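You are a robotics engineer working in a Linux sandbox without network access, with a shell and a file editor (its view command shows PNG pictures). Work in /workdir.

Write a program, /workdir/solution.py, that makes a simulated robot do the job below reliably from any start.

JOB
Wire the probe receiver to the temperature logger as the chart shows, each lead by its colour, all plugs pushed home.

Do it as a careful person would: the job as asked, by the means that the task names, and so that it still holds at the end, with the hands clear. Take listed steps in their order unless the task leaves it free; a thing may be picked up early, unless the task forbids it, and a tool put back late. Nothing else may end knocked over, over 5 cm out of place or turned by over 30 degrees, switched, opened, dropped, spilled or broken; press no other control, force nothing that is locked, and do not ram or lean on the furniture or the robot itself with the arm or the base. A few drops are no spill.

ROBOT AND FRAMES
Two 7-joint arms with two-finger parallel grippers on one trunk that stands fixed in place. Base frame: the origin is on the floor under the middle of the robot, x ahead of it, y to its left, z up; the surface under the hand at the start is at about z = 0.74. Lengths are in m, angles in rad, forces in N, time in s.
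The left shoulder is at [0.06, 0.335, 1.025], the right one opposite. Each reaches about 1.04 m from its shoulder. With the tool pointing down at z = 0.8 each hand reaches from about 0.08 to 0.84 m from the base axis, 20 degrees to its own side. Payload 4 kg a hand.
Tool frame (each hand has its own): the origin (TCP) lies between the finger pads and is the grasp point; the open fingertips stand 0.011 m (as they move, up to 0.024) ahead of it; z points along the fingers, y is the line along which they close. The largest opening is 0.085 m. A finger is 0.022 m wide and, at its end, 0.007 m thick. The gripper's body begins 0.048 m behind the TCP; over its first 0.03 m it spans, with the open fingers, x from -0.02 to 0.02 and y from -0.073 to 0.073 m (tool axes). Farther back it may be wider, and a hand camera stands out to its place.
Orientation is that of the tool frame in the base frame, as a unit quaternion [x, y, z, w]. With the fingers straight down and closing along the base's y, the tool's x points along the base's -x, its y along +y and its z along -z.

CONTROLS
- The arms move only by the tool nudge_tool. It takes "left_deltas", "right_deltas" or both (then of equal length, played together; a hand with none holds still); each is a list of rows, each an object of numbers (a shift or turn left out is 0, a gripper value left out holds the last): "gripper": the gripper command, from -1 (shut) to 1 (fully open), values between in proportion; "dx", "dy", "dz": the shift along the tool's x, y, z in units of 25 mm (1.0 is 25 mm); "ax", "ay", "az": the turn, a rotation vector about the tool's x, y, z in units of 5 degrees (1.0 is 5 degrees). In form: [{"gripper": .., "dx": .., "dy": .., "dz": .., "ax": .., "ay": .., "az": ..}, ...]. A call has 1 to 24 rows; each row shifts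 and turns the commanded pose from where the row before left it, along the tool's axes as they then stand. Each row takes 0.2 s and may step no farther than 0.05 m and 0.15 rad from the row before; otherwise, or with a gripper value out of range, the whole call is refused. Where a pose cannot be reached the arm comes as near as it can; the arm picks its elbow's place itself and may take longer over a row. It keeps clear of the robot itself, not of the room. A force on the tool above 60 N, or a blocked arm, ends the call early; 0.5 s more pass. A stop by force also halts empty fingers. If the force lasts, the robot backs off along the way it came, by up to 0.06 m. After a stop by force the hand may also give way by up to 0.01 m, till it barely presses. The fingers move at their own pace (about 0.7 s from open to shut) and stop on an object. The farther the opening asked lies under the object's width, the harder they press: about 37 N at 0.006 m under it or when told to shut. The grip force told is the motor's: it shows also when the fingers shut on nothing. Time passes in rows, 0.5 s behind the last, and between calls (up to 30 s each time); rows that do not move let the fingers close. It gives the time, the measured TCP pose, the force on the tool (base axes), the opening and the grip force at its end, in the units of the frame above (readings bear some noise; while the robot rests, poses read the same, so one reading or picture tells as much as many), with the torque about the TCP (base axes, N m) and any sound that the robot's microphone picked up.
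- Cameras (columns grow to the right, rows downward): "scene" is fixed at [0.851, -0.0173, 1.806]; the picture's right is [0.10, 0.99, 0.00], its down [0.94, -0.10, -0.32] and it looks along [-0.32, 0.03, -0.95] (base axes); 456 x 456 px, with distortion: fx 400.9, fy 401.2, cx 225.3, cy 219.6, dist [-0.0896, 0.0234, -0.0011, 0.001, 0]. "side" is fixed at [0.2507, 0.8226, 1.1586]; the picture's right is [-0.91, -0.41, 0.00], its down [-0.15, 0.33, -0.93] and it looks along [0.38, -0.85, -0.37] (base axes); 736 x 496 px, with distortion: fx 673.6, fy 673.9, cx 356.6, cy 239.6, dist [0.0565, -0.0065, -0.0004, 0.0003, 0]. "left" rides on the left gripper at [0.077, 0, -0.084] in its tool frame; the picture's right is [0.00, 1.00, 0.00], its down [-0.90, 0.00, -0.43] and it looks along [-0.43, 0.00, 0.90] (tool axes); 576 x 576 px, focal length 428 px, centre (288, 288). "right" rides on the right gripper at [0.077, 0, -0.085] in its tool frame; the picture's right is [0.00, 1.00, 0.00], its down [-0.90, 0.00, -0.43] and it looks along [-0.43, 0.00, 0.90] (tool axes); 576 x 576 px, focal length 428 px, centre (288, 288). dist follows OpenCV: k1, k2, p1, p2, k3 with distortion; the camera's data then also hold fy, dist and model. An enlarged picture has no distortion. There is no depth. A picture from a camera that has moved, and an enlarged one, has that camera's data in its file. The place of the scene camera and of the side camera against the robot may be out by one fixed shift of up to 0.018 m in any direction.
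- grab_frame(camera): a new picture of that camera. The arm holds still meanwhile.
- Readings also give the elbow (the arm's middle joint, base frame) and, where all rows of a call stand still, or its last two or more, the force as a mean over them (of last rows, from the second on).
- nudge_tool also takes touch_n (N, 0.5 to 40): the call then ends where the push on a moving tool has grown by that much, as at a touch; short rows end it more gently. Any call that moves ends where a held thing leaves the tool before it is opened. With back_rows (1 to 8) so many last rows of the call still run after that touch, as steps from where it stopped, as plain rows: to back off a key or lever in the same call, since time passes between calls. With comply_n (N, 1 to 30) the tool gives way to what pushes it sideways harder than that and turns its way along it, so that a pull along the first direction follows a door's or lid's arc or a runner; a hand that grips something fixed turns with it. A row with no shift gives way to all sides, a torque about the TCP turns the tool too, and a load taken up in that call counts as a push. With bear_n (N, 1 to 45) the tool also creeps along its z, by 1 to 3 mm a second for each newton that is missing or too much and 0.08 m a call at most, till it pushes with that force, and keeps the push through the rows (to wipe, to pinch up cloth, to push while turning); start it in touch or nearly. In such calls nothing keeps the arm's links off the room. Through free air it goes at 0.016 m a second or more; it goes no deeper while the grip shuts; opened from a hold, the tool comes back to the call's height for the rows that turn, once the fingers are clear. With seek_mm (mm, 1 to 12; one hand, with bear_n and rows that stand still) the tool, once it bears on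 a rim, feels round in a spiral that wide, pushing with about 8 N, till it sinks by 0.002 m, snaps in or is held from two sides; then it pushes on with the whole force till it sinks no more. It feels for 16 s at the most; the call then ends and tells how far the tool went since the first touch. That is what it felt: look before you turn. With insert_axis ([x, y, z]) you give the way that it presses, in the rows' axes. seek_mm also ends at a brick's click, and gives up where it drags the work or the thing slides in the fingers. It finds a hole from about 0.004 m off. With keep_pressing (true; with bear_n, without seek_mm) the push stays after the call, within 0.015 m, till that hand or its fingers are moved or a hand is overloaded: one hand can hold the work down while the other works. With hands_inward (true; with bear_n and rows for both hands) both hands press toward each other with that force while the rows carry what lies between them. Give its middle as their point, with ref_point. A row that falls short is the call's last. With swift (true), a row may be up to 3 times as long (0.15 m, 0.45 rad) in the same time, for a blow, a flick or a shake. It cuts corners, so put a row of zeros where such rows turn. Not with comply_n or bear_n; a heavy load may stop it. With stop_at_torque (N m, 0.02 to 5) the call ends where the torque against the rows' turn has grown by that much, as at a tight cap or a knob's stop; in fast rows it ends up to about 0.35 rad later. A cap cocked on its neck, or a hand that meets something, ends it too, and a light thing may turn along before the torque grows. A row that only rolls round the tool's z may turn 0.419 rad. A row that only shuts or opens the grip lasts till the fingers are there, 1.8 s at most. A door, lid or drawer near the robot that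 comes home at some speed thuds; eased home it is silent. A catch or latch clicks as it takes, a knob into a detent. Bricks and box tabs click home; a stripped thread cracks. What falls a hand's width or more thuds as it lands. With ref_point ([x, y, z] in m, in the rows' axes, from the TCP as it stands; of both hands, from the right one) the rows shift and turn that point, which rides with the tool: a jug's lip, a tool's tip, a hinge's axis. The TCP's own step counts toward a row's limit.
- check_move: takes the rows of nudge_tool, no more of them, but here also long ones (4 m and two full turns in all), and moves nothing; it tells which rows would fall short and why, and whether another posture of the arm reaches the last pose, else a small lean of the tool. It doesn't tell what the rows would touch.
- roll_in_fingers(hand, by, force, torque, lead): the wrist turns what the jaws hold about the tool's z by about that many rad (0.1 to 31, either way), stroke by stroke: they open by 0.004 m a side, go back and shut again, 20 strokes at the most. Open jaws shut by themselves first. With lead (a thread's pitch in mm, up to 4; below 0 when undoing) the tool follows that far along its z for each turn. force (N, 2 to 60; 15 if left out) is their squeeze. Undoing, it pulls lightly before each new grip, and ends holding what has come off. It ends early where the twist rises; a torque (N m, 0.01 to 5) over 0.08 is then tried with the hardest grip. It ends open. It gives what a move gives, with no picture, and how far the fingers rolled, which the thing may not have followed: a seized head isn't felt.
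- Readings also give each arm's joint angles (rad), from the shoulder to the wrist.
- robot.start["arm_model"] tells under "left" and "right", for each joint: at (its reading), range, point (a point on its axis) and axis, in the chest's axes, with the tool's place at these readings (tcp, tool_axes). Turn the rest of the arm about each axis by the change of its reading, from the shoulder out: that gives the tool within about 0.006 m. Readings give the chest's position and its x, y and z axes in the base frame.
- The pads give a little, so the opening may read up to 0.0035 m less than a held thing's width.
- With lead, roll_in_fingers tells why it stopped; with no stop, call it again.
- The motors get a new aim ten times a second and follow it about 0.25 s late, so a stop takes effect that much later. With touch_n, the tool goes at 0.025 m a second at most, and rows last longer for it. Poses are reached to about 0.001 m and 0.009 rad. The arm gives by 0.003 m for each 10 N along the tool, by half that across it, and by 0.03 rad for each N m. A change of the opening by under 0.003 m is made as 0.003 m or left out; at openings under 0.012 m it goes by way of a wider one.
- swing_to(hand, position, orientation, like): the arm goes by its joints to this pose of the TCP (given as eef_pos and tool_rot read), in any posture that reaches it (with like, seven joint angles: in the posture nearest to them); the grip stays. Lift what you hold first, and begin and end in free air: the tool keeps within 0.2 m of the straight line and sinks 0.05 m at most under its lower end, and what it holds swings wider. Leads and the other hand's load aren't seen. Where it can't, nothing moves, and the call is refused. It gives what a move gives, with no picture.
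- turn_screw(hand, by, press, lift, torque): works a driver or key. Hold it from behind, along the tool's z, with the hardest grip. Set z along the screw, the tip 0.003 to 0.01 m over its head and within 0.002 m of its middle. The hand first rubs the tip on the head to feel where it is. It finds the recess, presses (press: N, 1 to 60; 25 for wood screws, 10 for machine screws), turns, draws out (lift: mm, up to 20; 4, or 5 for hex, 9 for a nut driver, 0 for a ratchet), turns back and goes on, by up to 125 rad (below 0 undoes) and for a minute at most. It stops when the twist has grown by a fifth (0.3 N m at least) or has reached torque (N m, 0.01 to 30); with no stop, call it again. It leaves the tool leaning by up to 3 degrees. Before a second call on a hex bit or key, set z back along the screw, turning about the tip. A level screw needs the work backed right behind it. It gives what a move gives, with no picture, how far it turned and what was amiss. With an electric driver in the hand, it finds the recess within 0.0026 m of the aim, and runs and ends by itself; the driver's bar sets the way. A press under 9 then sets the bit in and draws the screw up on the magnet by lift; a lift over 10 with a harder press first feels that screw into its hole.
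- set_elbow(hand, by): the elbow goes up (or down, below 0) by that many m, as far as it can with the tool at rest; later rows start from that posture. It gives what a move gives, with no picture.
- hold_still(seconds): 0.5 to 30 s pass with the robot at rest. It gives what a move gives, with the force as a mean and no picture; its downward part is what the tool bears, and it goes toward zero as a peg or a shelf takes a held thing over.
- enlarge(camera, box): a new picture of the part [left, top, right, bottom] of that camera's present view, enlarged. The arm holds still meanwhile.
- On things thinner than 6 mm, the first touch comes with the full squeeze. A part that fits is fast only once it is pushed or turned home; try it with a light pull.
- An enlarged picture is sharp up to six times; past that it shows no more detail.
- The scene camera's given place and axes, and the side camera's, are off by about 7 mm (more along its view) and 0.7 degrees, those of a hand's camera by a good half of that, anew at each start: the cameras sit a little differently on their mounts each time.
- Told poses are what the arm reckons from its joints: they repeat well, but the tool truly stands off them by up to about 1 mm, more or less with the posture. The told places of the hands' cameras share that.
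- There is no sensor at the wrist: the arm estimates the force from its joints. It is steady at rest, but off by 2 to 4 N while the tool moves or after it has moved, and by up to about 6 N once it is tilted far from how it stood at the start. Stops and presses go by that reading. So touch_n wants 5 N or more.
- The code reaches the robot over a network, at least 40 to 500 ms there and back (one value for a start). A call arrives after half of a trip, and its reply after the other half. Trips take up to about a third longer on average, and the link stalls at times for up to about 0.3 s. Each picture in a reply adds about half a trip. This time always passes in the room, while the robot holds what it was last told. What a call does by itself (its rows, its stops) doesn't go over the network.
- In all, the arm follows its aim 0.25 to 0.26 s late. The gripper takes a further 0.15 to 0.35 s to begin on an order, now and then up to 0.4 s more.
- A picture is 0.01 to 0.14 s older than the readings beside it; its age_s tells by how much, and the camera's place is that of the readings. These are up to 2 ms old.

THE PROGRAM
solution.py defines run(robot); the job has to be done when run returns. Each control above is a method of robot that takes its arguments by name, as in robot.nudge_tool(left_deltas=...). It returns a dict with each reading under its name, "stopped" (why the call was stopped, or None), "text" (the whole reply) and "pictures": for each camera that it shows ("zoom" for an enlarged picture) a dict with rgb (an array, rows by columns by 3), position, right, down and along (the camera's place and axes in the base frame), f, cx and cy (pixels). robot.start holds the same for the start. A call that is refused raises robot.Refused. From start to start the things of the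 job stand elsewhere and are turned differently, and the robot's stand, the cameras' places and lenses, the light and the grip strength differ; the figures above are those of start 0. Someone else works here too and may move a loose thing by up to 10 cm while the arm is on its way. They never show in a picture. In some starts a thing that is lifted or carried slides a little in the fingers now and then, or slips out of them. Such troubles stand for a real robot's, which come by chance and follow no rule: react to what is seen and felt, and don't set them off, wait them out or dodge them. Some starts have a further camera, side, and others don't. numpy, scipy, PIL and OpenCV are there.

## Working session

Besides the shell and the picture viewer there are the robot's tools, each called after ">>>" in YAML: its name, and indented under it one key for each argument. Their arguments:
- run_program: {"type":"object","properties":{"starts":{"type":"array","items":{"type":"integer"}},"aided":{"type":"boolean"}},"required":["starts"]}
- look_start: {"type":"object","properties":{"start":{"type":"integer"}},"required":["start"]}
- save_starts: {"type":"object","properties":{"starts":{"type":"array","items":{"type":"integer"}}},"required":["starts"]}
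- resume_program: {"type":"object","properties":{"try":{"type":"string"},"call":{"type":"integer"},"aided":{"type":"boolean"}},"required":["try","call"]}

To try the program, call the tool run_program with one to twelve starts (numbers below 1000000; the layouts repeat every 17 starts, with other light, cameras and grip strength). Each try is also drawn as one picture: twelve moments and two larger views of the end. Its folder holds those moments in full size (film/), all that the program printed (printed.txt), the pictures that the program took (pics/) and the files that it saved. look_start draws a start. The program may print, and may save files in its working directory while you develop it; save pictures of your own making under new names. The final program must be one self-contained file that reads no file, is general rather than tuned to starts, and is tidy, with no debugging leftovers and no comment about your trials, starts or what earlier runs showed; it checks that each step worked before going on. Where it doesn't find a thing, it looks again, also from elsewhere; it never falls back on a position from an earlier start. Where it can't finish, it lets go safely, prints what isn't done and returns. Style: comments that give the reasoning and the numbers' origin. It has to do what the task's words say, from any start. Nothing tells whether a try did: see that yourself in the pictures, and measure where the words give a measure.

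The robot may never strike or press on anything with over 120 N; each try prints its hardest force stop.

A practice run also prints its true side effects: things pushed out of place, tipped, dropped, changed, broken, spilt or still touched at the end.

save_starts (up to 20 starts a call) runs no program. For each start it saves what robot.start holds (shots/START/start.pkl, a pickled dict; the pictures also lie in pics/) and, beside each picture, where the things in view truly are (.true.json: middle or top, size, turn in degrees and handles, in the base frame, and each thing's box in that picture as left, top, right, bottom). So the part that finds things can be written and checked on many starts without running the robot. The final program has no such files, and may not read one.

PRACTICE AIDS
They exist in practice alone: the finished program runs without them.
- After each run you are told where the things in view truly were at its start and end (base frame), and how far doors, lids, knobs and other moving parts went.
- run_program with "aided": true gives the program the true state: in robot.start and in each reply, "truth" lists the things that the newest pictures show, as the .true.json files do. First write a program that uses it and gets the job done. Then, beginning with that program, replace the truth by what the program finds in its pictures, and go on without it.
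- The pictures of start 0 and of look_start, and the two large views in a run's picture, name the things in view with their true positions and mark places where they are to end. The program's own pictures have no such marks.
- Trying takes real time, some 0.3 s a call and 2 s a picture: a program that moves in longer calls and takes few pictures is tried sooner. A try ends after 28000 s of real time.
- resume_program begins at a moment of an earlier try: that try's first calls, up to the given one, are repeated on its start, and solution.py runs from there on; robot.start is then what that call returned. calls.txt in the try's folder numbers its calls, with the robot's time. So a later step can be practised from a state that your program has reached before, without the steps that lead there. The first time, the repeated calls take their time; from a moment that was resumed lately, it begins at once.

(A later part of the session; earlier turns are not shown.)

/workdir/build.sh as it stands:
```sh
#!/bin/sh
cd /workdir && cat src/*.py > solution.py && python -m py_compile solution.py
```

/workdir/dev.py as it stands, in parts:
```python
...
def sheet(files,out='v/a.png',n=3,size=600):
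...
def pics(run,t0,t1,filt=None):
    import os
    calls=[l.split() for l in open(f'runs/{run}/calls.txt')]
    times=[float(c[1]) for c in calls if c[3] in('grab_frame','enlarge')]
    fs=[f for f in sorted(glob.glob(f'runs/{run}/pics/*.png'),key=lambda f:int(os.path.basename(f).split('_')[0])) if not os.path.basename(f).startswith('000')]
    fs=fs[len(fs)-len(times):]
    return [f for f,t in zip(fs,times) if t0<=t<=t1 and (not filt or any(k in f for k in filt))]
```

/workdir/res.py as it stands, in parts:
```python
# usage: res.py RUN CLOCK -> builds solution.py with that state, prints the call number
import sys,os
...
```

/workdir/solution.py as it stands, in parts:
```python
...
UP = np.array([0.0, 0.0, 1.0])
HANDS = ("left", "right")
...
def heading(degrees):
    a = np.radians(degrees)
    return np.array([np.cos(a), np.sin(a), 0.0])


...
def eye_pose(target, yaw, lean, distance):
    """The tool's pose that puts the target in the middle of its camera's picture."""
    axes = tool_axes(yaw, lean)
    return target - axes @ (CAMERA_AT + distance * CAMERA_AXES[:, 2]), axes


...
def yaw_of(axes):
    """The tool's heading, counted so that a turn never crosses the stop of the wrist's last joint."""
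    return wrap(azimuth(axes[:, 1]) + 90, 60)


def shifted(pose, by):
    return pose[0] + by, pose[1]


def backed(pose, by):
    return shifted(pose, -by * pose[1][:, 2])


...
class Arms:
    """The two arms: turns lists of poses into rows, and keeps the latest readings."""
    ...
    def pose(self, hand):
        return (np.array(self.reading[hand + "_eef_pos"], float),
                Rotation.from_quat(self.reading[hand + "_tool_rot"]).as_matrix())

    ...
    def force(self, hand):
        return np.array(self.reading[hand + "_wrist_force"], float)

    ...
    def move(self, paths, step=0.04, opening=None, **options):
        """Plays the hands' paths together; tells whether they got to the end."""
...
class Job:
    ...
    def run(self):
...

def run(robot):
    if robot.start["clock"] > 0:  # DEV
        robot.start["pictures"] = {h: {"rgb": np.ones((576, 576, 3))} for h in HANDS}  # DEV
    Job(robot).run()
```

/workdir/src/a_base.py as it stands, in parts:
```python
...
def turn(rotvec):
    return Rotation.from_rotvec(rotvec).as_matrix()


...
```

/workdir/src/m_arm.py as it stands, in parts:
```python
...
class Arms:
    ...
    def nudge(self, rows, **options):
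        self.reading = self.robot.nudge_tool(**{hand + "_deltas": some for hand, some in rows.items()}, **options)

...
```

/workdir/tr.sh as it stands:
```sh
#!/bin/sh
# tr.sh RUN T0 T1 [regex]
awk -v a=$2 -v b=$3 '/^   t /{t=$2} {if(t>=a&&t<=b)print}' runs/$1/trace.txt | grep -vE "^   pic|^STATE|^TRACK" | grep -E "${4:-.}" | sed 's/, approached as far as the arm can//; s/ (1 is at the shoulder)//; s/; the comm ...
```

View /workdir/runs/033_start32/film.png

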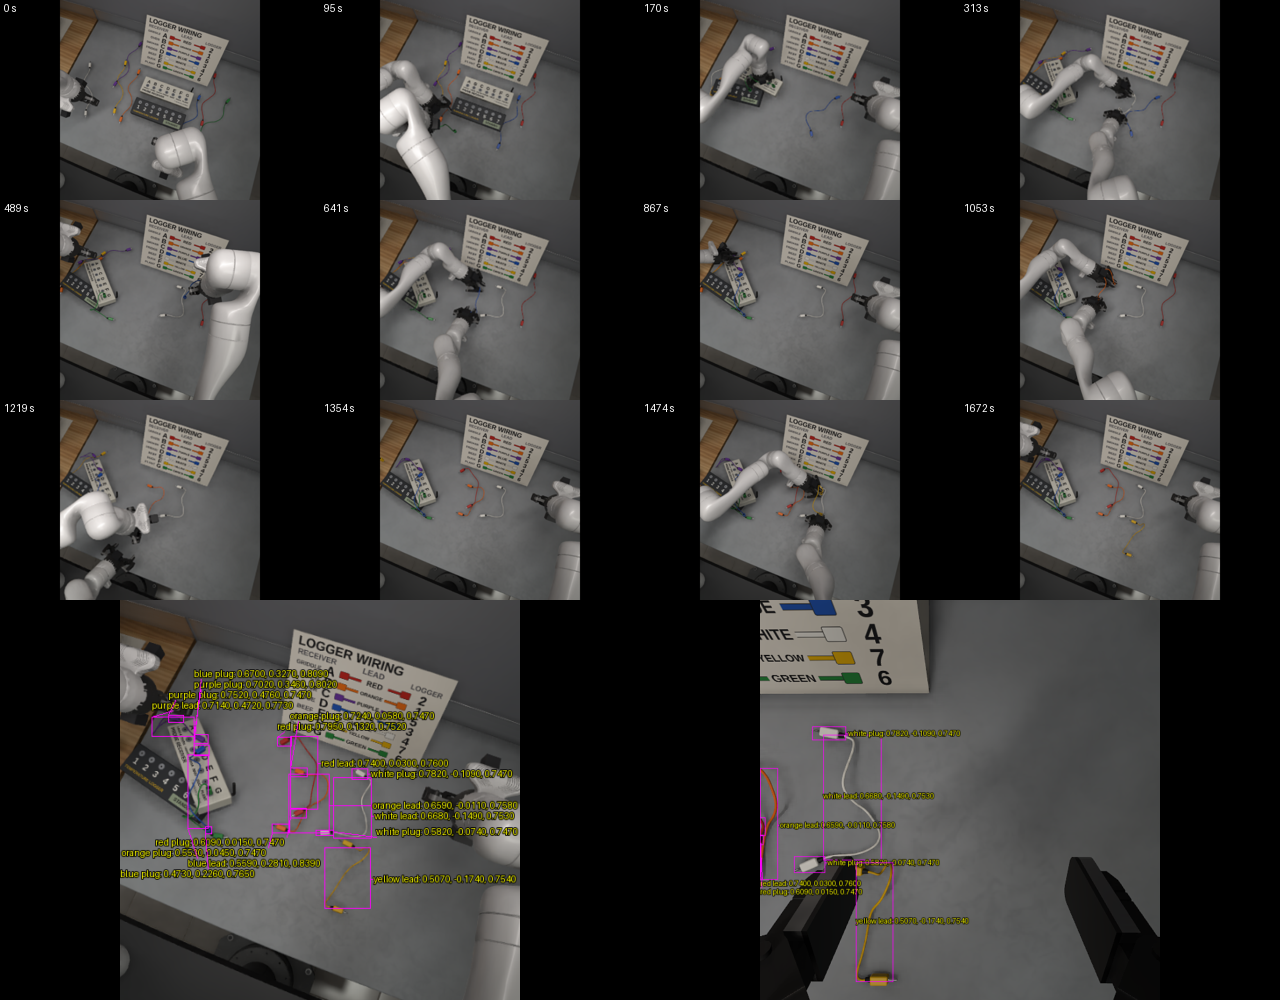

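```bash
cd /workdir; ./tr.sh 033_start32 60 152 | grep -v "pic \|STATE" | cut -c1-200
```

```text
   t 61.4 right [ 0.7792 -0.3904  0.7859] [-1.4  0.4 -0.9] F [0.1, -2.4, 0.9] w 0.0234 q [ 0.37  1.02  0.53  1.64  0.04 -0.18 -0.66]
   t 63.1 right [ 0.781  -0.3911  0.7669] [ 0.4 -0.3  0.1] F [0.0, -2.1, 1.0] w 0.0234 q [ 0.36  1.06  0.52  1.64  0.03 -0.22 -0.66]
   t 64.5 right [ 0.7809 -0.3912  0.7669]  F [-0.3, -1.9, 0.4] w 0.014 q [ 0.36  1.06  0.52  1.64  0.02 -0.22 -0.66]
   way out [0. 0. 0.]
   t 66.4 right [ 0.7803 -0.3905  0.817 ] [-0.3  0.3  0.2] F [0.4, -2.7, 0.1] w 0.014 q [ 0.36  0.96  0.52  1.65  0.05 -0.14 -0.63]
HELD right in tool [-5.9  0.7 27.5] tip [13.7  1.  47.5] angle 44.4 clear 4.7 score 0.94 width 0.014 True
STEP 66.4 take_hanging ('left',)
   t 70.8 right [ 0.6224 -0.3257  1.1403] [-0.3  1.2 -0.5] F [0.9, -0.3, 0.3] w 0.014 q [ 0.05  0.54  0.09  0.83 -0.05  1.65 -0.36]
   t 76.4 right [ 0.465  -0.1462  1.1413] [0.  0.1 0.5] F [0.5, -1.4, 0.3] w 0.014 q [ 0.14  0.35 -0.44  1.15  0.15  1.67  1.37]
   t 79.4 right [0.4184 0.0742 1.1404] [-1.6 -0.6 -0.4] F [0.3, 0.2, 0.7] w 0.014 q [ 0.68  0.63 -0.45  0.72  0.27  1.83  0.95]
   t 80.6 right [0.4198 0.0747 1.0811] [-0.2 -0.1  0.3] F [0.3, 0.5, -0.1] w 0.014 q [ 0.64  0.61 -0.45  0.95  0.26  1.63  0.92]
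   t 84.8 left [0.4315 0.108  0.898 ] [-0.7 -0.7  1.2] F [-0.6, -3.3, 0.9] w 0.0851 q [ 0.1   0.42 -0.1   2.05 -0.78  0.69 -1.23]
   t 90.2 right [0.419  0.0757 1.0544] [-1.   0.9 -0.7] F [-0.1, -0.3, -1.0] w 0.014 q [ 0.62  0.61 -0.46  1.03  0.26  1.55  0.92]
   t 93.0 right [0.4203 0.0744 1.079 ] [ 0.3 -0.4  0.2] F [0.2, -0.1, 0.3] w 0.014 q [ 0.64  0.61 -0.45  0.96  0.26  1.62  0.92]
GUESS green [0.4509 0.0261 0.7951] [-0.1093 -0.0346 -0.9934] tilt 6.6 roll 60 score 0.99 None
   t 95.4 left [0.4913 0.1001 0.8892] [-0.4  0.5  0.8] F [0.7, -1.6, -0.1] w 0.0851 q [ 0.09  0.71 -0.13  1.54 -0.5   1.14 -0.99]
HANG green [0.4506 0.0265 0.7967] [-0.0995 -0.0639 -0.993 ] tilt 6.8 roll 62 score 0.98 None
   room 0.033
   CHECK every row is in reach
   yaw 66 askew 8.429628298565394 toward -5.674170397282513
   t 97.5 left [0.4679 0.0633 0.8119] [-0.1  0.2 -0.1] F [1.6, -3.8, 0.6] w 0.0399 q [-0.02  0.94 -0.25  1.6  -0.67  1.03 -0.86]
   t 99.0 left [0.4559 0.0353 0.812 ] [ 0.1 -0.4 -0. ] F [0.5, -2.7, 1.8] w 0.0399 q [ 0.02  0.94 -0.26  1.62 -0.7   0.99 -0.88]
   t 100.4 left [0.4563 0.0352 0.8121]  F [0.8, -2.8, 0.8] w 0.014 q [ 0.02  0.94 -0.26  1.63 -0.7   0.98 -0.88]
HELD left in tool [ 5.7 -0.8 16.1] tip [23.8 -0.7 37.4] angle 40.5 clear 4.5 score 0.96 width 0.014 True
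STEP 100.4 set_in ()
   t 103.8 right [ 0.4503 -0.0292  0.9547] [ 0.3  0.8 -0.3] F [0.5, -1.4, 0.4] w 0.014 q [ 0.7   0.41 -0.43  2.    1.23  0.88  1.08]
   t 103.8 left [0.5248 0.1101 0.9558] [-0.2  0.1  0.8] F [0.7, -3.8, 2.4] w 0.014 q [-0.06  0.64 -0.17  1.54 -0.67  1.18 -1.1 ]
   t 106.7 left [ 0.6184 -0.0611  0.9646] [ 0.2 -0.7 -1.1] F [-0.1, -2.2, 0.1] w 0.014 q [ 0.29  0.76 -0.09  1.24 -0.73  0.96 -1.62]
   t 106.7 right [ 0.4842 -0.1287  0.9554] [-0.4 -0.9  0.2] F [-0.3, -1.8, 1.1] w 0.014 q [ 0.49  0.28 -0.33  2.25  1.57  0.6   0.99]
RING right [('logger', array([1. , 0.5, 0. ]))]
   t 110.0 left [ 0.7049 -0.0903  0.9655] [-0.4  0.9  0.6] F [0.6, -3.6, 0.9] w 0.014 q [ 0.33  1.   -0.03  0.73 -0.68  1.17 -1.79]
   t 110.0 right [ 0.587 -0.127  0.855] [ 1.5  0.2 -0.2] F [0.5, -2.1, 0.0] w 0.014 q [ 0.39  0.65 -0.26  2.1   2.08  0.61  0.64]
RING left [('receiver', array([ 0.7, -1.1,  0. ]))]
   t 113.0 left [ 0.7113 -0.1619  0.8541] [-0.4  0.2 -0.8] F [1.2, -2.3, 0.1] w 0.014 q [ 0.42  1.22 -0.02  0.6  -0.69  1.05 -1.81]
   t 113.0 right [ 0.5846 -0.1263  0.855 ] [-0.9  0.9 -0.2] F [0.3, -0.9, 1.0] w 0.014 q [ 0.39  0.65 -0.26  2.11  2.08  0.61  0.63]
RING left [('receiver', array([-0.9,  1.2,  0. ]))]
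RING right [('logger', array([0. , 0.2, 0. ]))]
HELD left in tool [ 4.  -0.8 17. ] tip [22.3 -0.7 38.2] angle 40.7 clear 4.1 score 0.96 width 0.014 True
HELD right in tool [-4.1 -0.2 26.7] tip [14.8  0.  47.4] angle 42.4 clear 5.8 score 0.93 width 0.014 True
   t 116.2 left [ 0.7114 -0.1599  0.8277] [ 0.8 -0.8  1.2] F [0.1, -3.4, 1.6] w 0.014 q [ 0.41  1.24 -0.04  0.64 -0.7   0.99 -1.75]
ENTER left 118.4 tip [-0.3 -2.2 -8.2] F [-2.2, -3.0, 6.4] grip 26.4  
   t 120.2 right [ 0.5884 -0.1261  0.8292] [ 0.4 -0.   0.5] F [0.0, -0.8, 1.7] w 0.014 q [ 0.38  0.71 -0.26  2.08  2.1   0.61  0.62]
ENTER right 122.5 tip [ 0.3 -0.2 -7.2] F [-1.4, -2.0, 5.1] grip 24.9  
PUSH 13 left 124.1 tip [ -0.   -2.3 -13.4] F [-1.3, -1.4, 9.1] grip 25.7 SNAP 
PUSH 18 left 125.7 tip [  0.   -2.3 -13.8] F [-6.2, 3.5, 17.9] grip 25.6  
   t 126.5 left [ 0.7105 -0.161   0.8105] [-1.7 -2.2 -2.2] F [-5.2, -0.2, 15.0] w 0.014 q [ 0.41  1.27 -0.06  0.66 -0.71  0.96 -1.72]
RELAX left 128.1 tip [ -0.   -2.2 -13.8] F [-0.1, -5.3, 4.0] grip 25.7  
PUSH 13 right 129.7 tip [ 0.4 -0.2 -9.6] F [-3.0, -0.4, 12.3] grip 25.6  
PUSH 18 right 131.4 tip [  0.2  -0.1 -10.3] F [-3.4, -0.6, 17.6] grip 25.5  
PUSH 23 right 133.1 tip [  0.7  -0.1 -14.2] F [-2.4, -1.5, 22.6] grip 25.6 SNAP 
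PUSH 28 right 134.7 tip [  1.1  -0.  -14.3] F [-3.7, -1.6, 28.7] grip 25.6  
   t 135.5 right [ 0.5884 -0.126   0.8116] [-4.2 -1.9 -3.5] F [-8.0, -4.2, 24.4] w 0.014 q [ 0.37  0.77 -0.29  2.1   2.2   0.69  0.52]
RELAX right 137.1 tip [  1.4  -0.1 -14.5] F [0.2, -1.4, 4.4] grip 25.9  
   t 138.8 left [ 0.7109 -0.1597  0.8089]  F [1.5, -2.6, -0.6] w 0.0259 q [ 0.41  1.27 -0.05  0.66 -0.71  0.96 -1.73]
   t 138.8 right [ 0.5888 -0.1262  0.812 ]  F [1.6, -1.6, 1.0] w 0.0259 q [ 0.37  0.76 -0.28  2.09  2.17  0.66  0.56]
   t 140.2 left [ 0.709  -0.1342  0.8403] [ 0.3 -0.6  1.2] F [1.8, -3.5, -0.2] w 0.0259 q [ 0.37  1.18 -0.06  0.74 -0.71  0.98 -1.7 ]
   t 140.2 right [ 0.561  -0.1262  0.8401] [-0.5 -0.  -1.1] F [0.9, -1.0, 1.1] w 0.0259 q [ 0.4   0.66 -0.29  2.15  2.08  0.64  0.6 ]
SEATED left gap -0.4 score 0.98 [ 0.2 -0.3 13.6] True
SEATED right gap 0.8 score 0.96 [ 0.3  0.3 14.8] True
   t 144.5 left [ 0.7124 -0.0611  0.8393] [ -19.9   -6.3 -122.3] F [-0.8, -4.4, -2.4] w 0.0259 q [ 0.29  1.19 -0.03  0.69 -0.66  1.17 -1.77]
   t 144.5 right [ 0.4816 -0.1265  0.9563] [ 0.7 -0.3 -4.8] F [0.6, -1.3, 1.3] w 0.0259 q [ 0.49  0.27 -0.33  2.23  1.47  0.59  1.1 ]
   NOTE 144.5 ['stopped in row 14 (left hand): the arm was blocked']
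TROUBLE 144.5 seat_plugs a move was stopped
   t 147.3 left [ 0.7143 -0.0606  0.8401]  F [1.5, -4.2, -2.0] w 0.0347 q [ 0.28  1.19 -0.03  0.69 -0.67  1.16 -1.77]
   t 149.3 left [ 0.696  -0.005   0.8466] [ 226.  -245.  -133.4] F [-0.9, -2.6, -0.6] w 0.0347 q [ 0.22  1.18 -0.03  0.68 -0.64  1.32 -1.81]
   NOTE 149.3 ['stopped in row 7 (left hand): the arm was blocked']
TROUBLE 149.3 regroup a move was stopped
===== yellow 149.3
STEP 149.3 pick ()
   t 151.8 left [0.6768 0.0483 0.8149] [   5.4 -216.7 -233.9] F [1.1, -5.2, -2.6] w 0.0843 q [ 0.24  1.46  0.1   0.04 -0.54  1.85 -1.81]
   t 151.8 right [ 0.5158 -0.1591  0.9782] [-125.   124.7  -86.2] F [1.1, -1.8, 0.4] w 0.0851 q [ 0.42  0.39 -0.35  1.78  0.81  1.    1.4 ]
   NOTE 151.8 ['left hand out of reach: row 5 (row 5: joint 4 at its end; short by 0.004 m and 0.017 rad)', 'stopped in row 6 (left hand): the arm was blocked']
TROUBLE 151.8 pick a move was stopped
```

```bash
cd /workdir; python -c "
from dev import *
fs=pics('033_start32',100,152)
print([f.split('/')[-1] for f in fs])
sheet(fs[-12:],n=4,size=420)
"
```

```text
['064_zoom.png', '069_zoom.png', '071_zoom.png', '074_scene.png', '075_zoom.png', '076_zoom.png', '077_zoom.png', '078_zoom.png', '098_zoom.png', '099_zoom.png', '102_left.png', '103_right.png', '104_scene.png', '108_left.png']
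```

View /workdir/v/a.png

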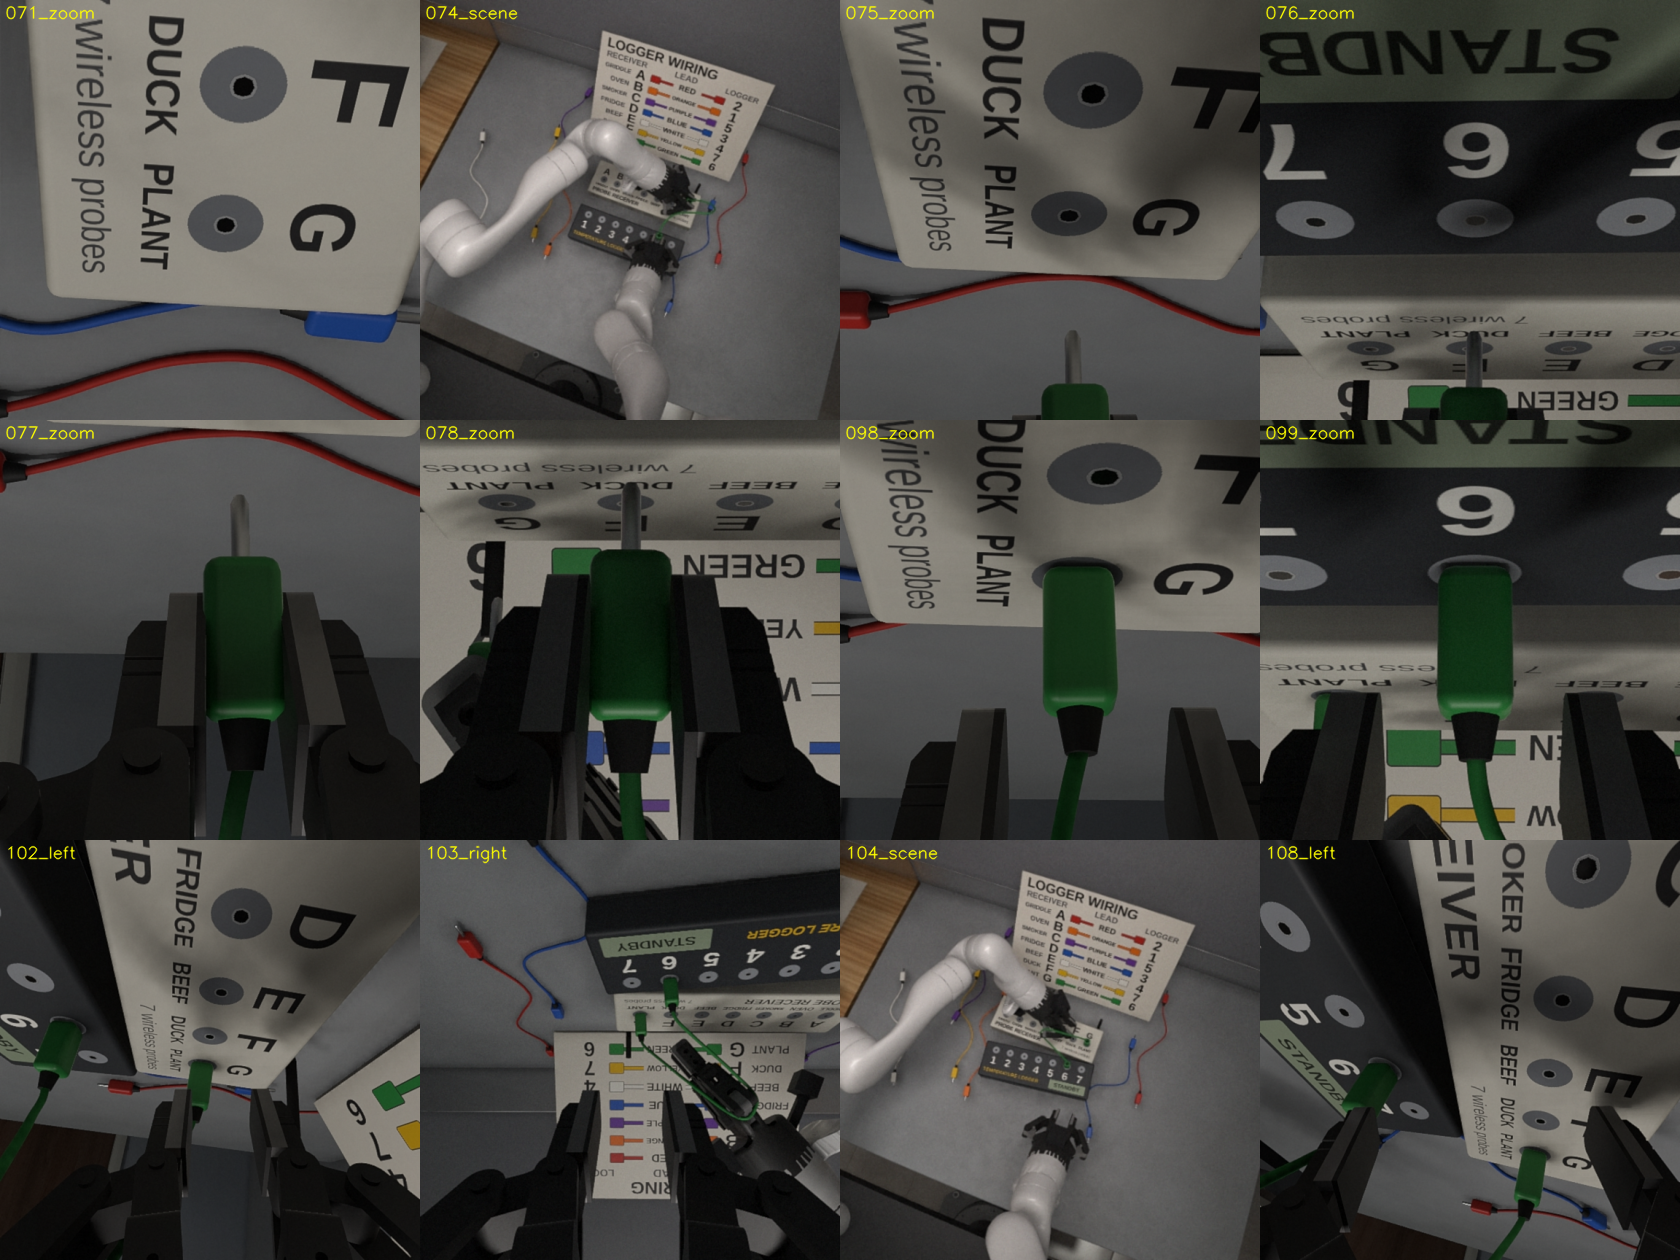

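```bash
cd /workdir; ./tr.sh 033_start32 151 216 | grep -v "pic \|STATE\|right \[" | cut -c1-190; awk '$2>136 && $2<152' runs/033_start32/calls.txt
```

```text
   t 151.8 left [0.6768 0.0483 0.8149] [   5.4 -216.7 -233.9] F [1.1, -5.2, -2.6] w 0.0843 q [ 0.24  1.46  0.1   0.04 -0.54  1.85 -1.81]
   NOTE 151.8 ['left hand out of reach: row 5 (row 5: joint 4 at its end; short by 0.004 m and 0.017 rad)', 'stopped in row 6 (left hand): the arm was blocked']
TROUBLE 151.8 pick a move was stopped
   t 154.0 left [0.6755 0.0491 0.8175]  F [1.1, -2.0, 0.4] w 0.0353 q [ 0.23  1.47  0.09  0.03 -0.55  1.86 -1.8 ]
   t 155.1 left [0.6776 0.0514 0.8248] [ 207.6 -188.6 -155.2] F [0.6, -3.5, -1.8] w 0.0353 q [ 0.23  1.46  0.09  0.02 -0.55  1.87 -1.81]
   NOTE 155.1 ['left hand out of reach: row 1 (row 1: joint 4 at its end; short by 0.011 m and 0.0 rad)']
   t 156.6 left [0.6746 0.0575 0.8173] [   7.3 -252.5 -265.2] F [2.9, -10.2, -10.2] w 0.0829 q [ 0.24  1.46  0.11  0.02 -0.52  1.88 -1.77]
   NOTE 156.6 ['left hand out of reach: row 1 (row 1: joint 4 at its end; short by 0.012 m and 0.052 rad)']
   t 159.3 left [0.6938 0.1174 0.8009]  F [0.4, 0.7, -1.3] w 0.0851 q [ 0.21  1.3   0.12  0.41 -0.41  1.63 -1.33]
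   NOTE 159.3 ['stopped (left hand): the arm was blocked']
STEP 168.4 pick ()
   t 170.3 left [0.6601 0.1912 0.8216] [  -7.2 -118.8 -260.9] F [0.7, 1.1, -2.1] w 0.0851 q [ 0.29  1.11  0.2   0.75 -0.16  1.5  -0.86]
   NOTE 170.3 ['stopped in row 7 (left hand): the arm was blocked']
TROUBLE 170.3 pick a move was stopped
   t 172.8 left [0.6594 0.1911 0.8212]  F [0.9, 1.4, 0.3] w 0.0353 q [ 0.29  1.12  0.2   0.72 -0.16  1.52 -0.86]
   t 174.8 left [0.6458 0.2152 0.8321] [ 175.8  -24.8 -147.9] F [3.2, -4.9, -7.1] w 0.0347 q [ 0.24  1.24  0.2   0.47 -0.15  1.81 -0.86]
   NOTE 174.8 ['stopped in row 8 (left hand): the arm was blocked']
TROUBLE 174.8 regroup a move was stopped
   t 176.2 left [0.6455 0.2136 0.8331]  F [3.5, -5.8, -7.4] w 0.0347 q [ 0.24  1.24  0.2   0.47 -0.15  1.82 -0.86]
   t 178.1 left [0.6489 0.2125 0.8319] [ 178.9  -27.5 -148.1] F [0.2, -2.2, -3.9] w 0.0347 q [ 0.2   1.38  0.06  0.16 -0.04  2.02 -0.9 ]
   NOTE 178.1 ['left hand out of reach: row 3 (row 3: joint 6 at its end; short by 0.021 m and 0.0 rad)', 'stopped in row 4 (left hand): the arm was blocked']
TROUBLE 178.1 regroup a move was stopped
STEP 178.1 pick ()
   t 179.7 left [0.63   0.2462 0.8187] [ -37.3  -63.8 -263.8] F [-0.5, 0.5, -3.1] w 0.084 q [ 0.24  1.1   0.08  0.81  0.07  1.55 -0.67]
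   NOTE 179.7 ['stopped in row 5 (left hand): the arm was blocked']
TROUBLE 179.7 pick a move was stopped
   t 181.8 left [0.6304 0.2453 0.8203]  F [0.9, 1.1, 1.1] w 0.0353 q [ 0.25  1.11  0.08  0.78  0.08  1.58 -0.67]
   t 183.9 left [0.6185 0.2634 0.8386] [ 148.5   23.4 -141.4] F [1.2, -7.3, -10.0] w 0.0347 q [ 0.23  1.23  0.1   0.52  0.08  1.88 -0.61]
   NOTE 183.9 ['stopped in row 8 (left hand): the arm was blocked']
TROUBLE 183.9 regroup a move was stopped
   t 185.3 left [0.6182 0.2618 0.8389]  F [1.0, -6.7, -10.1] w 0.0343 q [ 0.23  1.23  0.1   0.52  0.08  1.88 -0.61]
   t 186.8 left [0.6217 0.2546 0.8346] [ 151.7   14.6 -145.4] F [1.6, -4.2, -6.7] w 0.0347 q [ 0.24  1.35  0.19  0.29  0.01  2.05 -0.58]
   NOTE 186.8 ['left hand out of reach: row 2 (row 2: joint 6 at its end; short by 0.005 m and 0.0 rad)', 'stopped in row 3 (left hand): the arm was blocked']
TROUBLE 186.8 regroup a move was stopped
STEP 186.8 pick ()
   t 188.4 left [0.6115 0.2729 0.8245] [ -55.8  -37.1 -258. ] F [4.5, -10.8, -15.0] w 0.0843 q [ 0.28  1.08  0.17  0.88  0.07  1.56 -0.46]
   NOTE 188.4 ['stopped in row 5 (left hand): the arm was blocked']
TROUBLE 188.4 pick a move was stopped
   t 194.6 left [0.6116 0.2751 0.828 ]  F [2.1, -1.4, -2.8] w 0.0336 q [ 0.28  1.08  0.18  0.88  0.09  1.56 -0.45]
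   t 196.7 left [0.6027 0.2898 0.8513] [ 132.7   49.8 -128.7] F [0.3, -8.0, -16.4] w 0.0333 q [ 0.25  1.18  0.18  0.63  0.09  1.86 -0.38]
   NOTE 196.7 ['stopped in row 8 (left hand): the arm was blocked']
TROUBLE 196.7 regroup a move was stopped
   t 198.0 left [0.6017 0.2894 0.8496]  F [-1.5, -7.3, -16.9] w 0.0329 q [ 0.25  1.19  0.18  0.62  0.1   1.86 -0.38]
   t 199.7 left [0.6002 0.2884 0.8397] [ 130.2   48.4 -140.3] F [-0.7, -3.2, -12.2] w 0.0333 q [ 0.26  1.34  0.32  0.37  0.    2.07 -0.32]
   NOTE 199.7 ['left hand out of reach: row 4 (row 4: joint 6 at its end; short by 0.018 m and 0.0 rad)', 'stopped in row 5 (left hand): the arm was blocked']
TROUBLE 199.7 regroup a move was stopped
STEP 199.7 pick ()
   t 201.2 left [0.5962 0.2894 0.8211] [ -71.1  -20.6 -261.4] F [6.7, -22.9, -22.6] w 0.0833 q [ 0.3   1.13  0.28  0.82  0.02  1.66 -0.28]
   NOTE 201.2 ['stopped in row 5 (left hand): the arm was blocked']
TROUBLE 201.2 pick a move was stopped
   t 204.0 left [0.5991 0.2892 0.8318]  F [3.5, -9.9, -6.8] w 0.036 q [ 0.31  1.12  0.29  0.82  0.03  1.67 -0.28]
   t 206.8 left [0.571  0.3132 0.9804] [101.   73.2   0.4] F [0.9, -0.5, 0.7] w 0.0347 q [ 0.21  0.85  0.28  0.86 -0.04  1.83 -0.33]
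   NOTE 206.8 ['heard: pop, thud', 'stopped in row 11 (left hand): the held thing left the tool']
TROUBLE 206.8 regroup a move was stopped
   t 208.2 left [0.5707 0.3127 0.9772]  F [0.7, 0.1, 0.0] w 0.0347 q [ 0.21  0.86  0.28  0.86 -0.04  1.83 -0.33]
   t 211.0 left [0.4691 0.2401 1.014 ] [-0.9  0.1  0.2] F [0.0, -1.9, -0.5] w 0.0347 q [ 0.32  0.37  0.3   1.54 -0.25  1.38 -0.81]
   t 213.4 left [0.6687 0.3087 1.0829] [ 1.4 -1.3  0.4] F [0.5, -0.9, 0.0] w 0.0851 q [ 0.13  0.44  0.16  1.25 -0.08  1.07  0.03]
===== white 213.4
STEP 213.4 pick ()
   t 214.8 left [0.667  0.31   1.0825] [-0.3  0.  -0. ] F [0.9, -0.9, -0.3] w 0.0851 q [ 0.14  0.44  0.16  1.24 -0.08  1.08  0.02]
74 137.1 s nudge_tool
75 138.8 s nudge_tool
76 140.2 s nudge_tool
77 140.3 s enlarge
78 140.7 s enlarge
79 144.5 s nudge_tool
80 144.7 s grab_frame
81 144.9 s grab_frame
82 145.1 s grab_frame
83 147.3 s nudge_tool
84 149.3 s nudge_tool
85 151.8 s nudge_tool
86 151.9 s grab_frame
```

```bash
cd /workdir; python -c "
from dev import *
d='runs/033_start32/pics/'
a=cv2.imread(d+'103_right.png')[220:576,220:576]
b=cv2.imread(d+'104_scene.png')[110:290,150:330]
fs=pics('033_start32',152,210,['scene','right'])
print(fs)
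g=lambda im:(255*(im/255)**0.6).astype(np.uint8)
sheet([g(a),g(b)]+[f for f in fs if 'scene' in f][:4],n=3,size=560)
"
```

```text
['runs/033_start32/pics/109_right.png', 'runs/033_start32/pics/110_scene.png', 'runs/033_start32/pics/122_right.png', 'runs/033_start32/pics/123_scene.png', 'runs/033_start32/pics/127_right.png', 'runs/033_start32/pics/128_scene.png', 'runs/033_start32/pics/133_right.png', 'runs/033_start32/pics/134_scene.png', 'runs/033_start32/pics/138_right.png', 'runs/033_start32/pics/139_scene.png', 'runs/033_start32/pics/144_right.png', 'runs/033_start32/pics/145_scene.png', 'runs/033_start32/pics/149_right.png', 'runs/033_start32/pics/150_scene.png', 'runs/033_start32/pics/155_right.png', 'runs/033_start32/pics/156_scene.png', 'runs/033_start32/pics/160_right.png', 'runs/033_start32/pics/161_scene.png']
```

View /workdir/v/a.png

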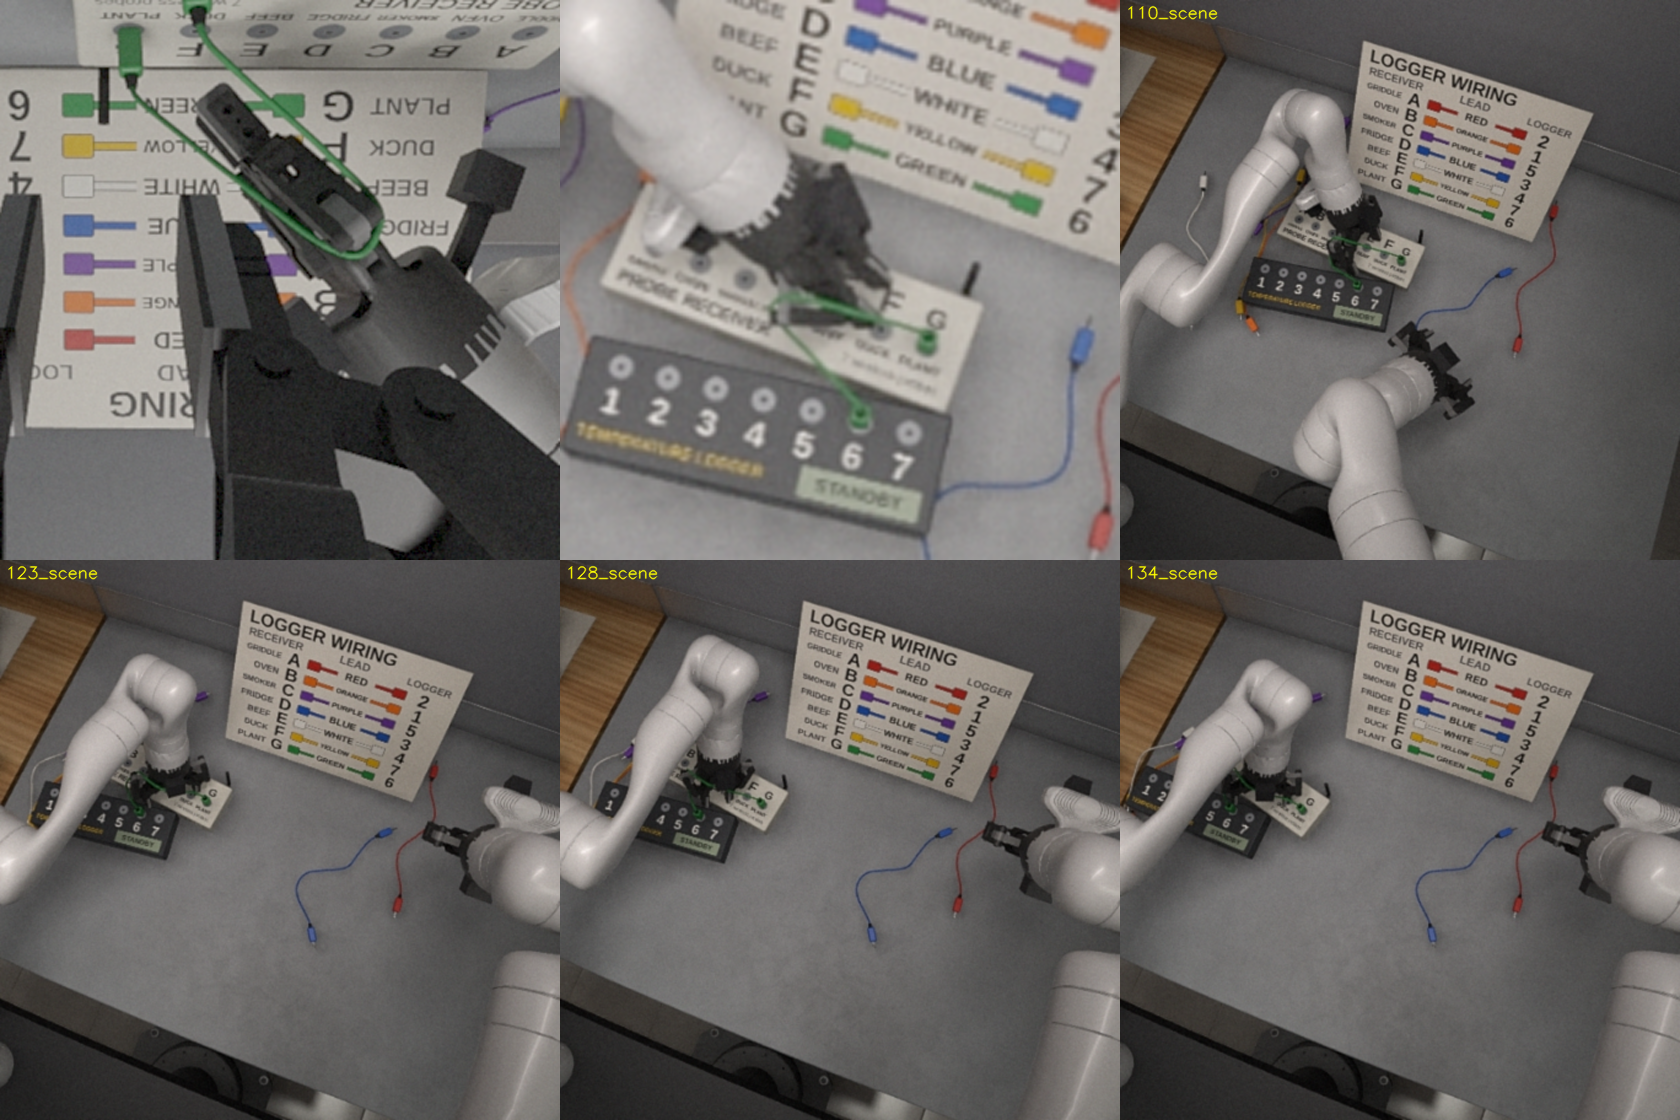

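```bash
cd /workdir; cat > probe.py <<'EOF'
# usage: probe.py BODYFILE -> solution.py = sources + a run() with that body
import sys,os,re
s=''.join(open('src/'+f).read() for f in sorted(os.listdir('src')) if f.endswith('.py'))
s=s[:s.index('def run(robot):')]
head='''def run(robot):
    robot.start["pictures"] = {h: {"rgb": np.ones((576, 576, 3))} for h in HANDS}
    arms = Arms(robot)
    if "left_eef_pos" not in robot.start or "left_wrist_force" not in robot.start:
        arms.reading = robot.hold_still(seconds=0.5)
    def probe(tag, cam="right"):
        r = robot.grab_frame(camera=cam)
        print(tag, arms.reading["clock"], arms.pose("left")[0], "F", arms.force("left"), arms.reading["stopped"] or "")
'''
open('solution.py','w').write(s+head+open(sys.argv[1]).read())
os.system('python -m py_compile solution.py')
EOF
cat > body.txt <<'EOF'
    p = arms.pose("right"); out = heading(yaw_of(p[1]))
    clear = shifted(backed(p, 0.015), 0.01 * UP)
    arms.move({"right": [clear, shifted(clear, 0.06 * out + 0.02 * UP), shifted(clear, 0.07 * out + 0.1 * UP), eye_pose(np.array([0.68, -0.11, 0.86]), 180, 50, 0.2)]}, step=0.015)
    probe("released"); probe("", "scene")
    p = arms.pose("left"); out = heading(yaw_of(p[1]))
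    clear = shifted(backed(p, 0.015), 0.03 * heading(0) + 0.01 * UP)
    for k, goal in enumerate([clear, shifted(clear, 0.02 * out + 0.007 * UP), shifted(clear, 0.04 * out + 0.014 * UP), shifted(clear, 0.06 * out + 0.02 * UP), shifted(clear, 0.07 * out + 0.1 * UP)]):
        arms.move({"left": [goal]}, step=0.005, touch_n=6)
        probe("leg %d" % k)
        if arms.reading["stopped"]:
            break
    probe("", "scene")
EOF
python probe.py body.txt
```

```text
(no output)
```

>>> resume_program:
  try: "033_start32"
  call: 76

```text
start 32: the program ran to its end; ended at 148 s after 6 calls; force stops 0; side effects: green lead is still touched; picture: runs/034_start32/film.png
truly, at the start (base frame, m): red lead middle [0.772, -0.289, 0.742]; red plug middle [0.923, -0.284, 0.747], turned -88.0 degrees; red plug middle [0.62, -0.294, 0.747], turned -88.0 degrees; orange lead middle [0.635, 0.141, 0.742]; orange plug middle [0.786, 0.148, 0.747], turned -87.0 degrees; orange plug middle [0.483, 0.134, 0.747], turned -87.0 degrees; purple lead middle [0.814, 0.23, 0.742]; purple plug middle [0.964, 0.211, 0.747], turned -97.0 degrees; purple plug middle [0.663, 0.25, 0.747], turned -98.0 degrees; blue lead middle [0.609, -0.224, 0.742]; blue plug middle [0.76, -0.235, 0.747], turned -94.0 degrees; blue plug middle [0.458, -0.212, 0.747], turned -95.0 degrees; white lead middle [0.584, 0.391, 0.742]; white plug middle [0.724, 0.448, 0.747], turned -68.0 degrees; white plug middle [0.443, 0.335, 0.747], turned -68.0 degrees; yellow lead middle [0.663, 0.216, 0.742]
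truly, at the end (base frame, m): red lead middle [0.772, -0.289, 0.742]; red plug middle [0.923, -0.284, 0.747], turned -88.0 degrees; red plug middle [0.62, -0.294, 0.747], turned -88.0 degrees; orange lead middle [0.635, 0.141, 0.742]; orange plug middle [0.786, 0.148, 0.747], turned -87.0 degrees; orange plug middle [0.483, 0.134, 0.747], turned -87.0 degrees; purple lead middle [0.814, 0.23, 0.742]; purple plug middle [0.964, 0.211, 0.747], turned -97.0 degrees; purple plug middle [0.663, 0.25, 0.747], turned -98.0 degrees; blue lead middle [0.611, -0.224, 0.742]; blue plug middle [0.76, -0.235, 0.747], turned -94.0 degrees; blue plug middle [0.46, -0.212, 0.747], turned -94.0 degrees; white lead middle [0.584, 0.391, 0.742]; white plug middle [0.724, 0.448, 0.747], turned -68.0 degrees; white plug middle [0.443, 0.335, 0.747], turned -68.0 degrees; yellow lead middle [0.663, 0.216, 0.742]
released 145.2 [ 0.7089 -0.1338  0.8394] F [ 1.1 -3.3  0. ] 
 145.2 [ 0.7089 -0.1338  0.8394] F [ 1.1 -3.3  0. ] 
leg 0 148.0 [ 0.7332 -0.1268  0.8558] F [ 1.3 -4.3 -1.9] stopped in row 8 (left hand): the force on the tool changed by as much as was asked; the commanded pose now lies on the row's line, as far along as the tool got
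 148.0 [ 0.7332 -0.1268  0.8558] F [ 1.3 -4.3 -1.9] stopped in row 8 (left hand): the force on the tool changed by as much as was asked; the commanded pose now lies on the row's line, as far along as the tool got
```

```bash
cd /workdir; cat > last.py <<'EOF'
import sys,glob,os
from dev import *
run,n=sys.argv[1],int(sys.argv[2]); cols=int(sys.argv[3]) if len(sys.argv)>3 else 4; size=int(sys.argv[4]) if len(sys.argv)>4 else 400
fs=sorted(glob.glob(f'runs/{run}/pics/*.png'),key=lambda f:int(os.path.basename(f).split('_')[0]))[-n:]
ims=[]
for f in fs:
    im=cv2.imread(f)
    if 'scene' in f: im=im[100:320,130:350]
    else: im=im[::-1,::-1] if 'right' in f else im
    im=np.ascontiguousarray((255*(im/255)**0.7).astype(np.uint8)); im=cv2.resize(im,(size,size),interpolation=cv2.INTER_AREA if im.shape[0]>size else cv2.INTER_CUBIC)
    cv2.putText(im,os.path.basename(f)[:-4],(4,16),0,0.5,(0,255,255),1); ims.append(im)
sheet(ims,n=cols,size=size)
EOF
python last.py 034_start32 4 4 420
```

```text
(no output)
```

View /workdir/v/a.png

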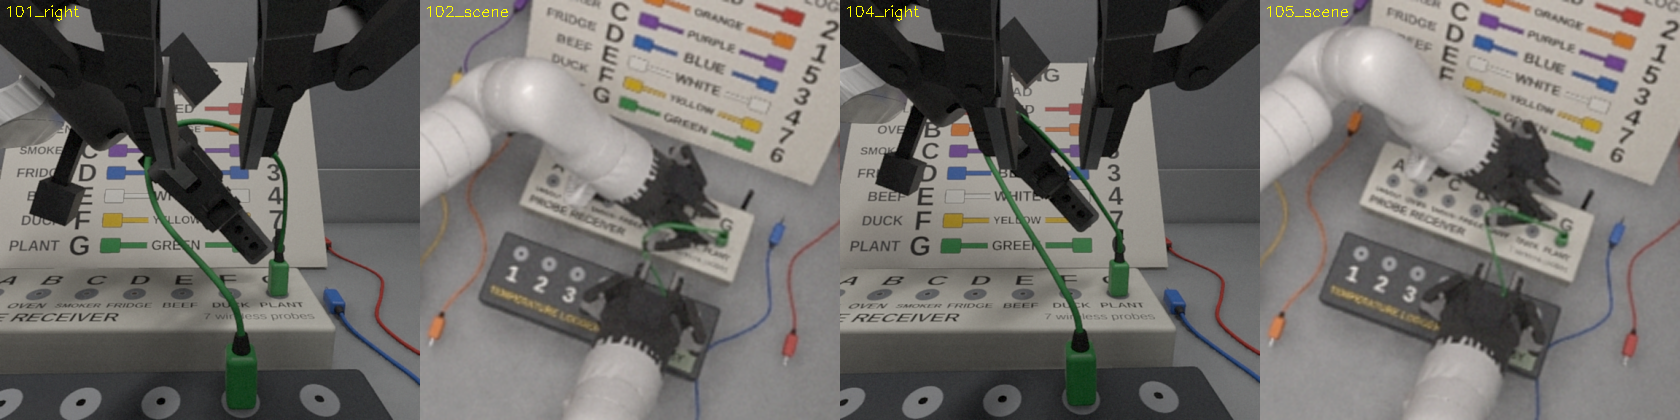

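```bash
cd /workdir; cat > body.txt <<'EOF'
    p = arms.pose("right"); out = heading(yaw_of(p[1]))
    clear = shifted(backed(p, 0.015), 0.01 * UP)
    arms.move({"right": [clear, shifted(clear, 0.06 * out + 0.02 * UP), shifted(clear, 0.07 * out + 0.1 * UP), eye_pose(np.array([0.68, -0.11, 0.83]), 180, 35, 0.26)]}, step=0.015)
    probe("released")
    p = arms.pose("left"); out = heading(yaw_of(p[1]))
    for a in (30, 60, 85):
        q = (p[0], p[1] @ turn([0, 0, np.radians(a)]))
        rows = [{"az": 1.0}] * (6 if a < 85 else 5)
        arms.nudge({"left": rows}, touch_n=6)
        probe("roll %d" % a)
    p = arms.pose("left")
    clear = shifted(backed(p, 0.015), 0.02 * heading(0) + 0.01 * UP)
    for k, goal in enumerate([clear, shifted(clear, 0.03 * out + 0.01 * UP), shifted(clear, 0.06 * out + 0.02 * UP), shifted(clear, 0.07 * out + 0.1 * UP)]):
        arms.move({"left": [goal]}, step=0.005, touch_n=6)
        probe("leg %d" % k)
        if arms.reading["stopped"]:
            break
EOF
python probe.py body.txt
```

```text
(no output)
```

>>> resume_program:
  try: "033_start32"
  call: 76

```text
start 32: the program ran to its end; ended at 153 s after 10 calls; force stops 0; side effects: green lead is still touched; picture: runs/035_start32/film.png
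truly, at the start (base frame, m): red lead middle [0.772, -0.289, 0.742]; red plug middle [0.923, -0.284, 0.747], turned -88.0 degrees; red plug middle [0.62, -0.294, 0.747], turned -88.0 degrees; orange lead middle [0.635, 0.141, 0.742]; orange plug middle [0.786, 0.148, 0.747], turned -87.0 degrees; orange plug middle [0.483, 0.134, 0.747], turned -87.0 degrees; purple lead middle [0.814, 0.23, 0.742]; purple plug middle [0.964, 0.211, 0.747], turned -97.0 degrees; purple plug middle [0.663, 0.25, 0.747], turned -98.0 degrees; blue lead middle [0.609, -0.224, 0.742]; blue plug middle [0.76, -0.235, 0.747], turned -94.0 degrees; blue plug middle [0.458, -0.212, 0.747], turned -95.0 degrees; white lead middle [0.584, 0.391, 0.742]; white plug middle [0.724, 0.448, 0.747], turned -68.0 degrees; white plug middle [0.443, 0.335, 0.747], turned -68.0 degrees; yellow lead middle [0.663, 0.216, 0.742]
truly, at the end (base frame, m): red lead middle [0.772, -0.289, 0.742]; red plug middle [0.923, -0.284, 0.747], turned -88.0 degrees; red plug middle [0.62, -0.294, 0.747], turned -88.0 degrees; orange lead middle [0.635, 0.141, 0.742]; orange plug middle [0.786, 0.148, 0.747], turned -87.0 degrees; orange plug middle [0.483, 0.134, 0.747], turned -87.0 degrees; purple lead middle [0.814, 0.23, 0.742]; purple plug middle [0.964, 0.211, 0.747], turned -97.0 degrees; purple plug middle [0.663, 0.25, 0.747], turned -98.0 degrees; blue lead middle [0.619, -0.229, 0.742]; blue plug middle [0.762, -0.235, 0.747], turned -87.0 degrees; blue plug middle [0.473, -0.211, 0.747], turned -98.0 degrees; white lead middle [0.584, 0.391, 0.742]; white plug middle [0.724, 0.448, 0.747], turned -68.0 degrees; white plug middle [0.443, 0.335, 0.747], turned -68.0 degrees; yellow lead middle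 [0.663, 0.216, 0.742]
released 144.8 [ 0.7089 -0.1338  0.8395] F [ 0.6 -3.   0.7] 
roll 30 146.8 [ 0.7085 -0.1342  0.8395] F [ 0.2 -2.3 -0.5] 
roll 60 149.0 [ 0.7061 -0.1384  0.8393] F [ 1.4 -3.8 -1. ] stopped in row 6 (left hand): the force on the tool changed by as much as was asked; the commanded pose now lies on the row's line, as far along as the tool got
roll 85 150.8 [ 0.702  -0.1432  0.8379] F [ 1.4 -5.   2.2] stopped in row 5 (left hand): the force on the tool changed by as much as was asked; the commanded pose now lies on the row's line, as far along as the tool got
leg 0 152.4 [ 0.7051 -0.1429  0.8402] F [-1.6 -4.7  1.1] stopped in row 4 (left hand): the force on the tool changed by as much as was asked; the commanded pose now lies on the row's line, as far along as the tool got
```

```bash
cd /workdir; python last.py 035_start32 8 4 420
```

```text
(no output)
```

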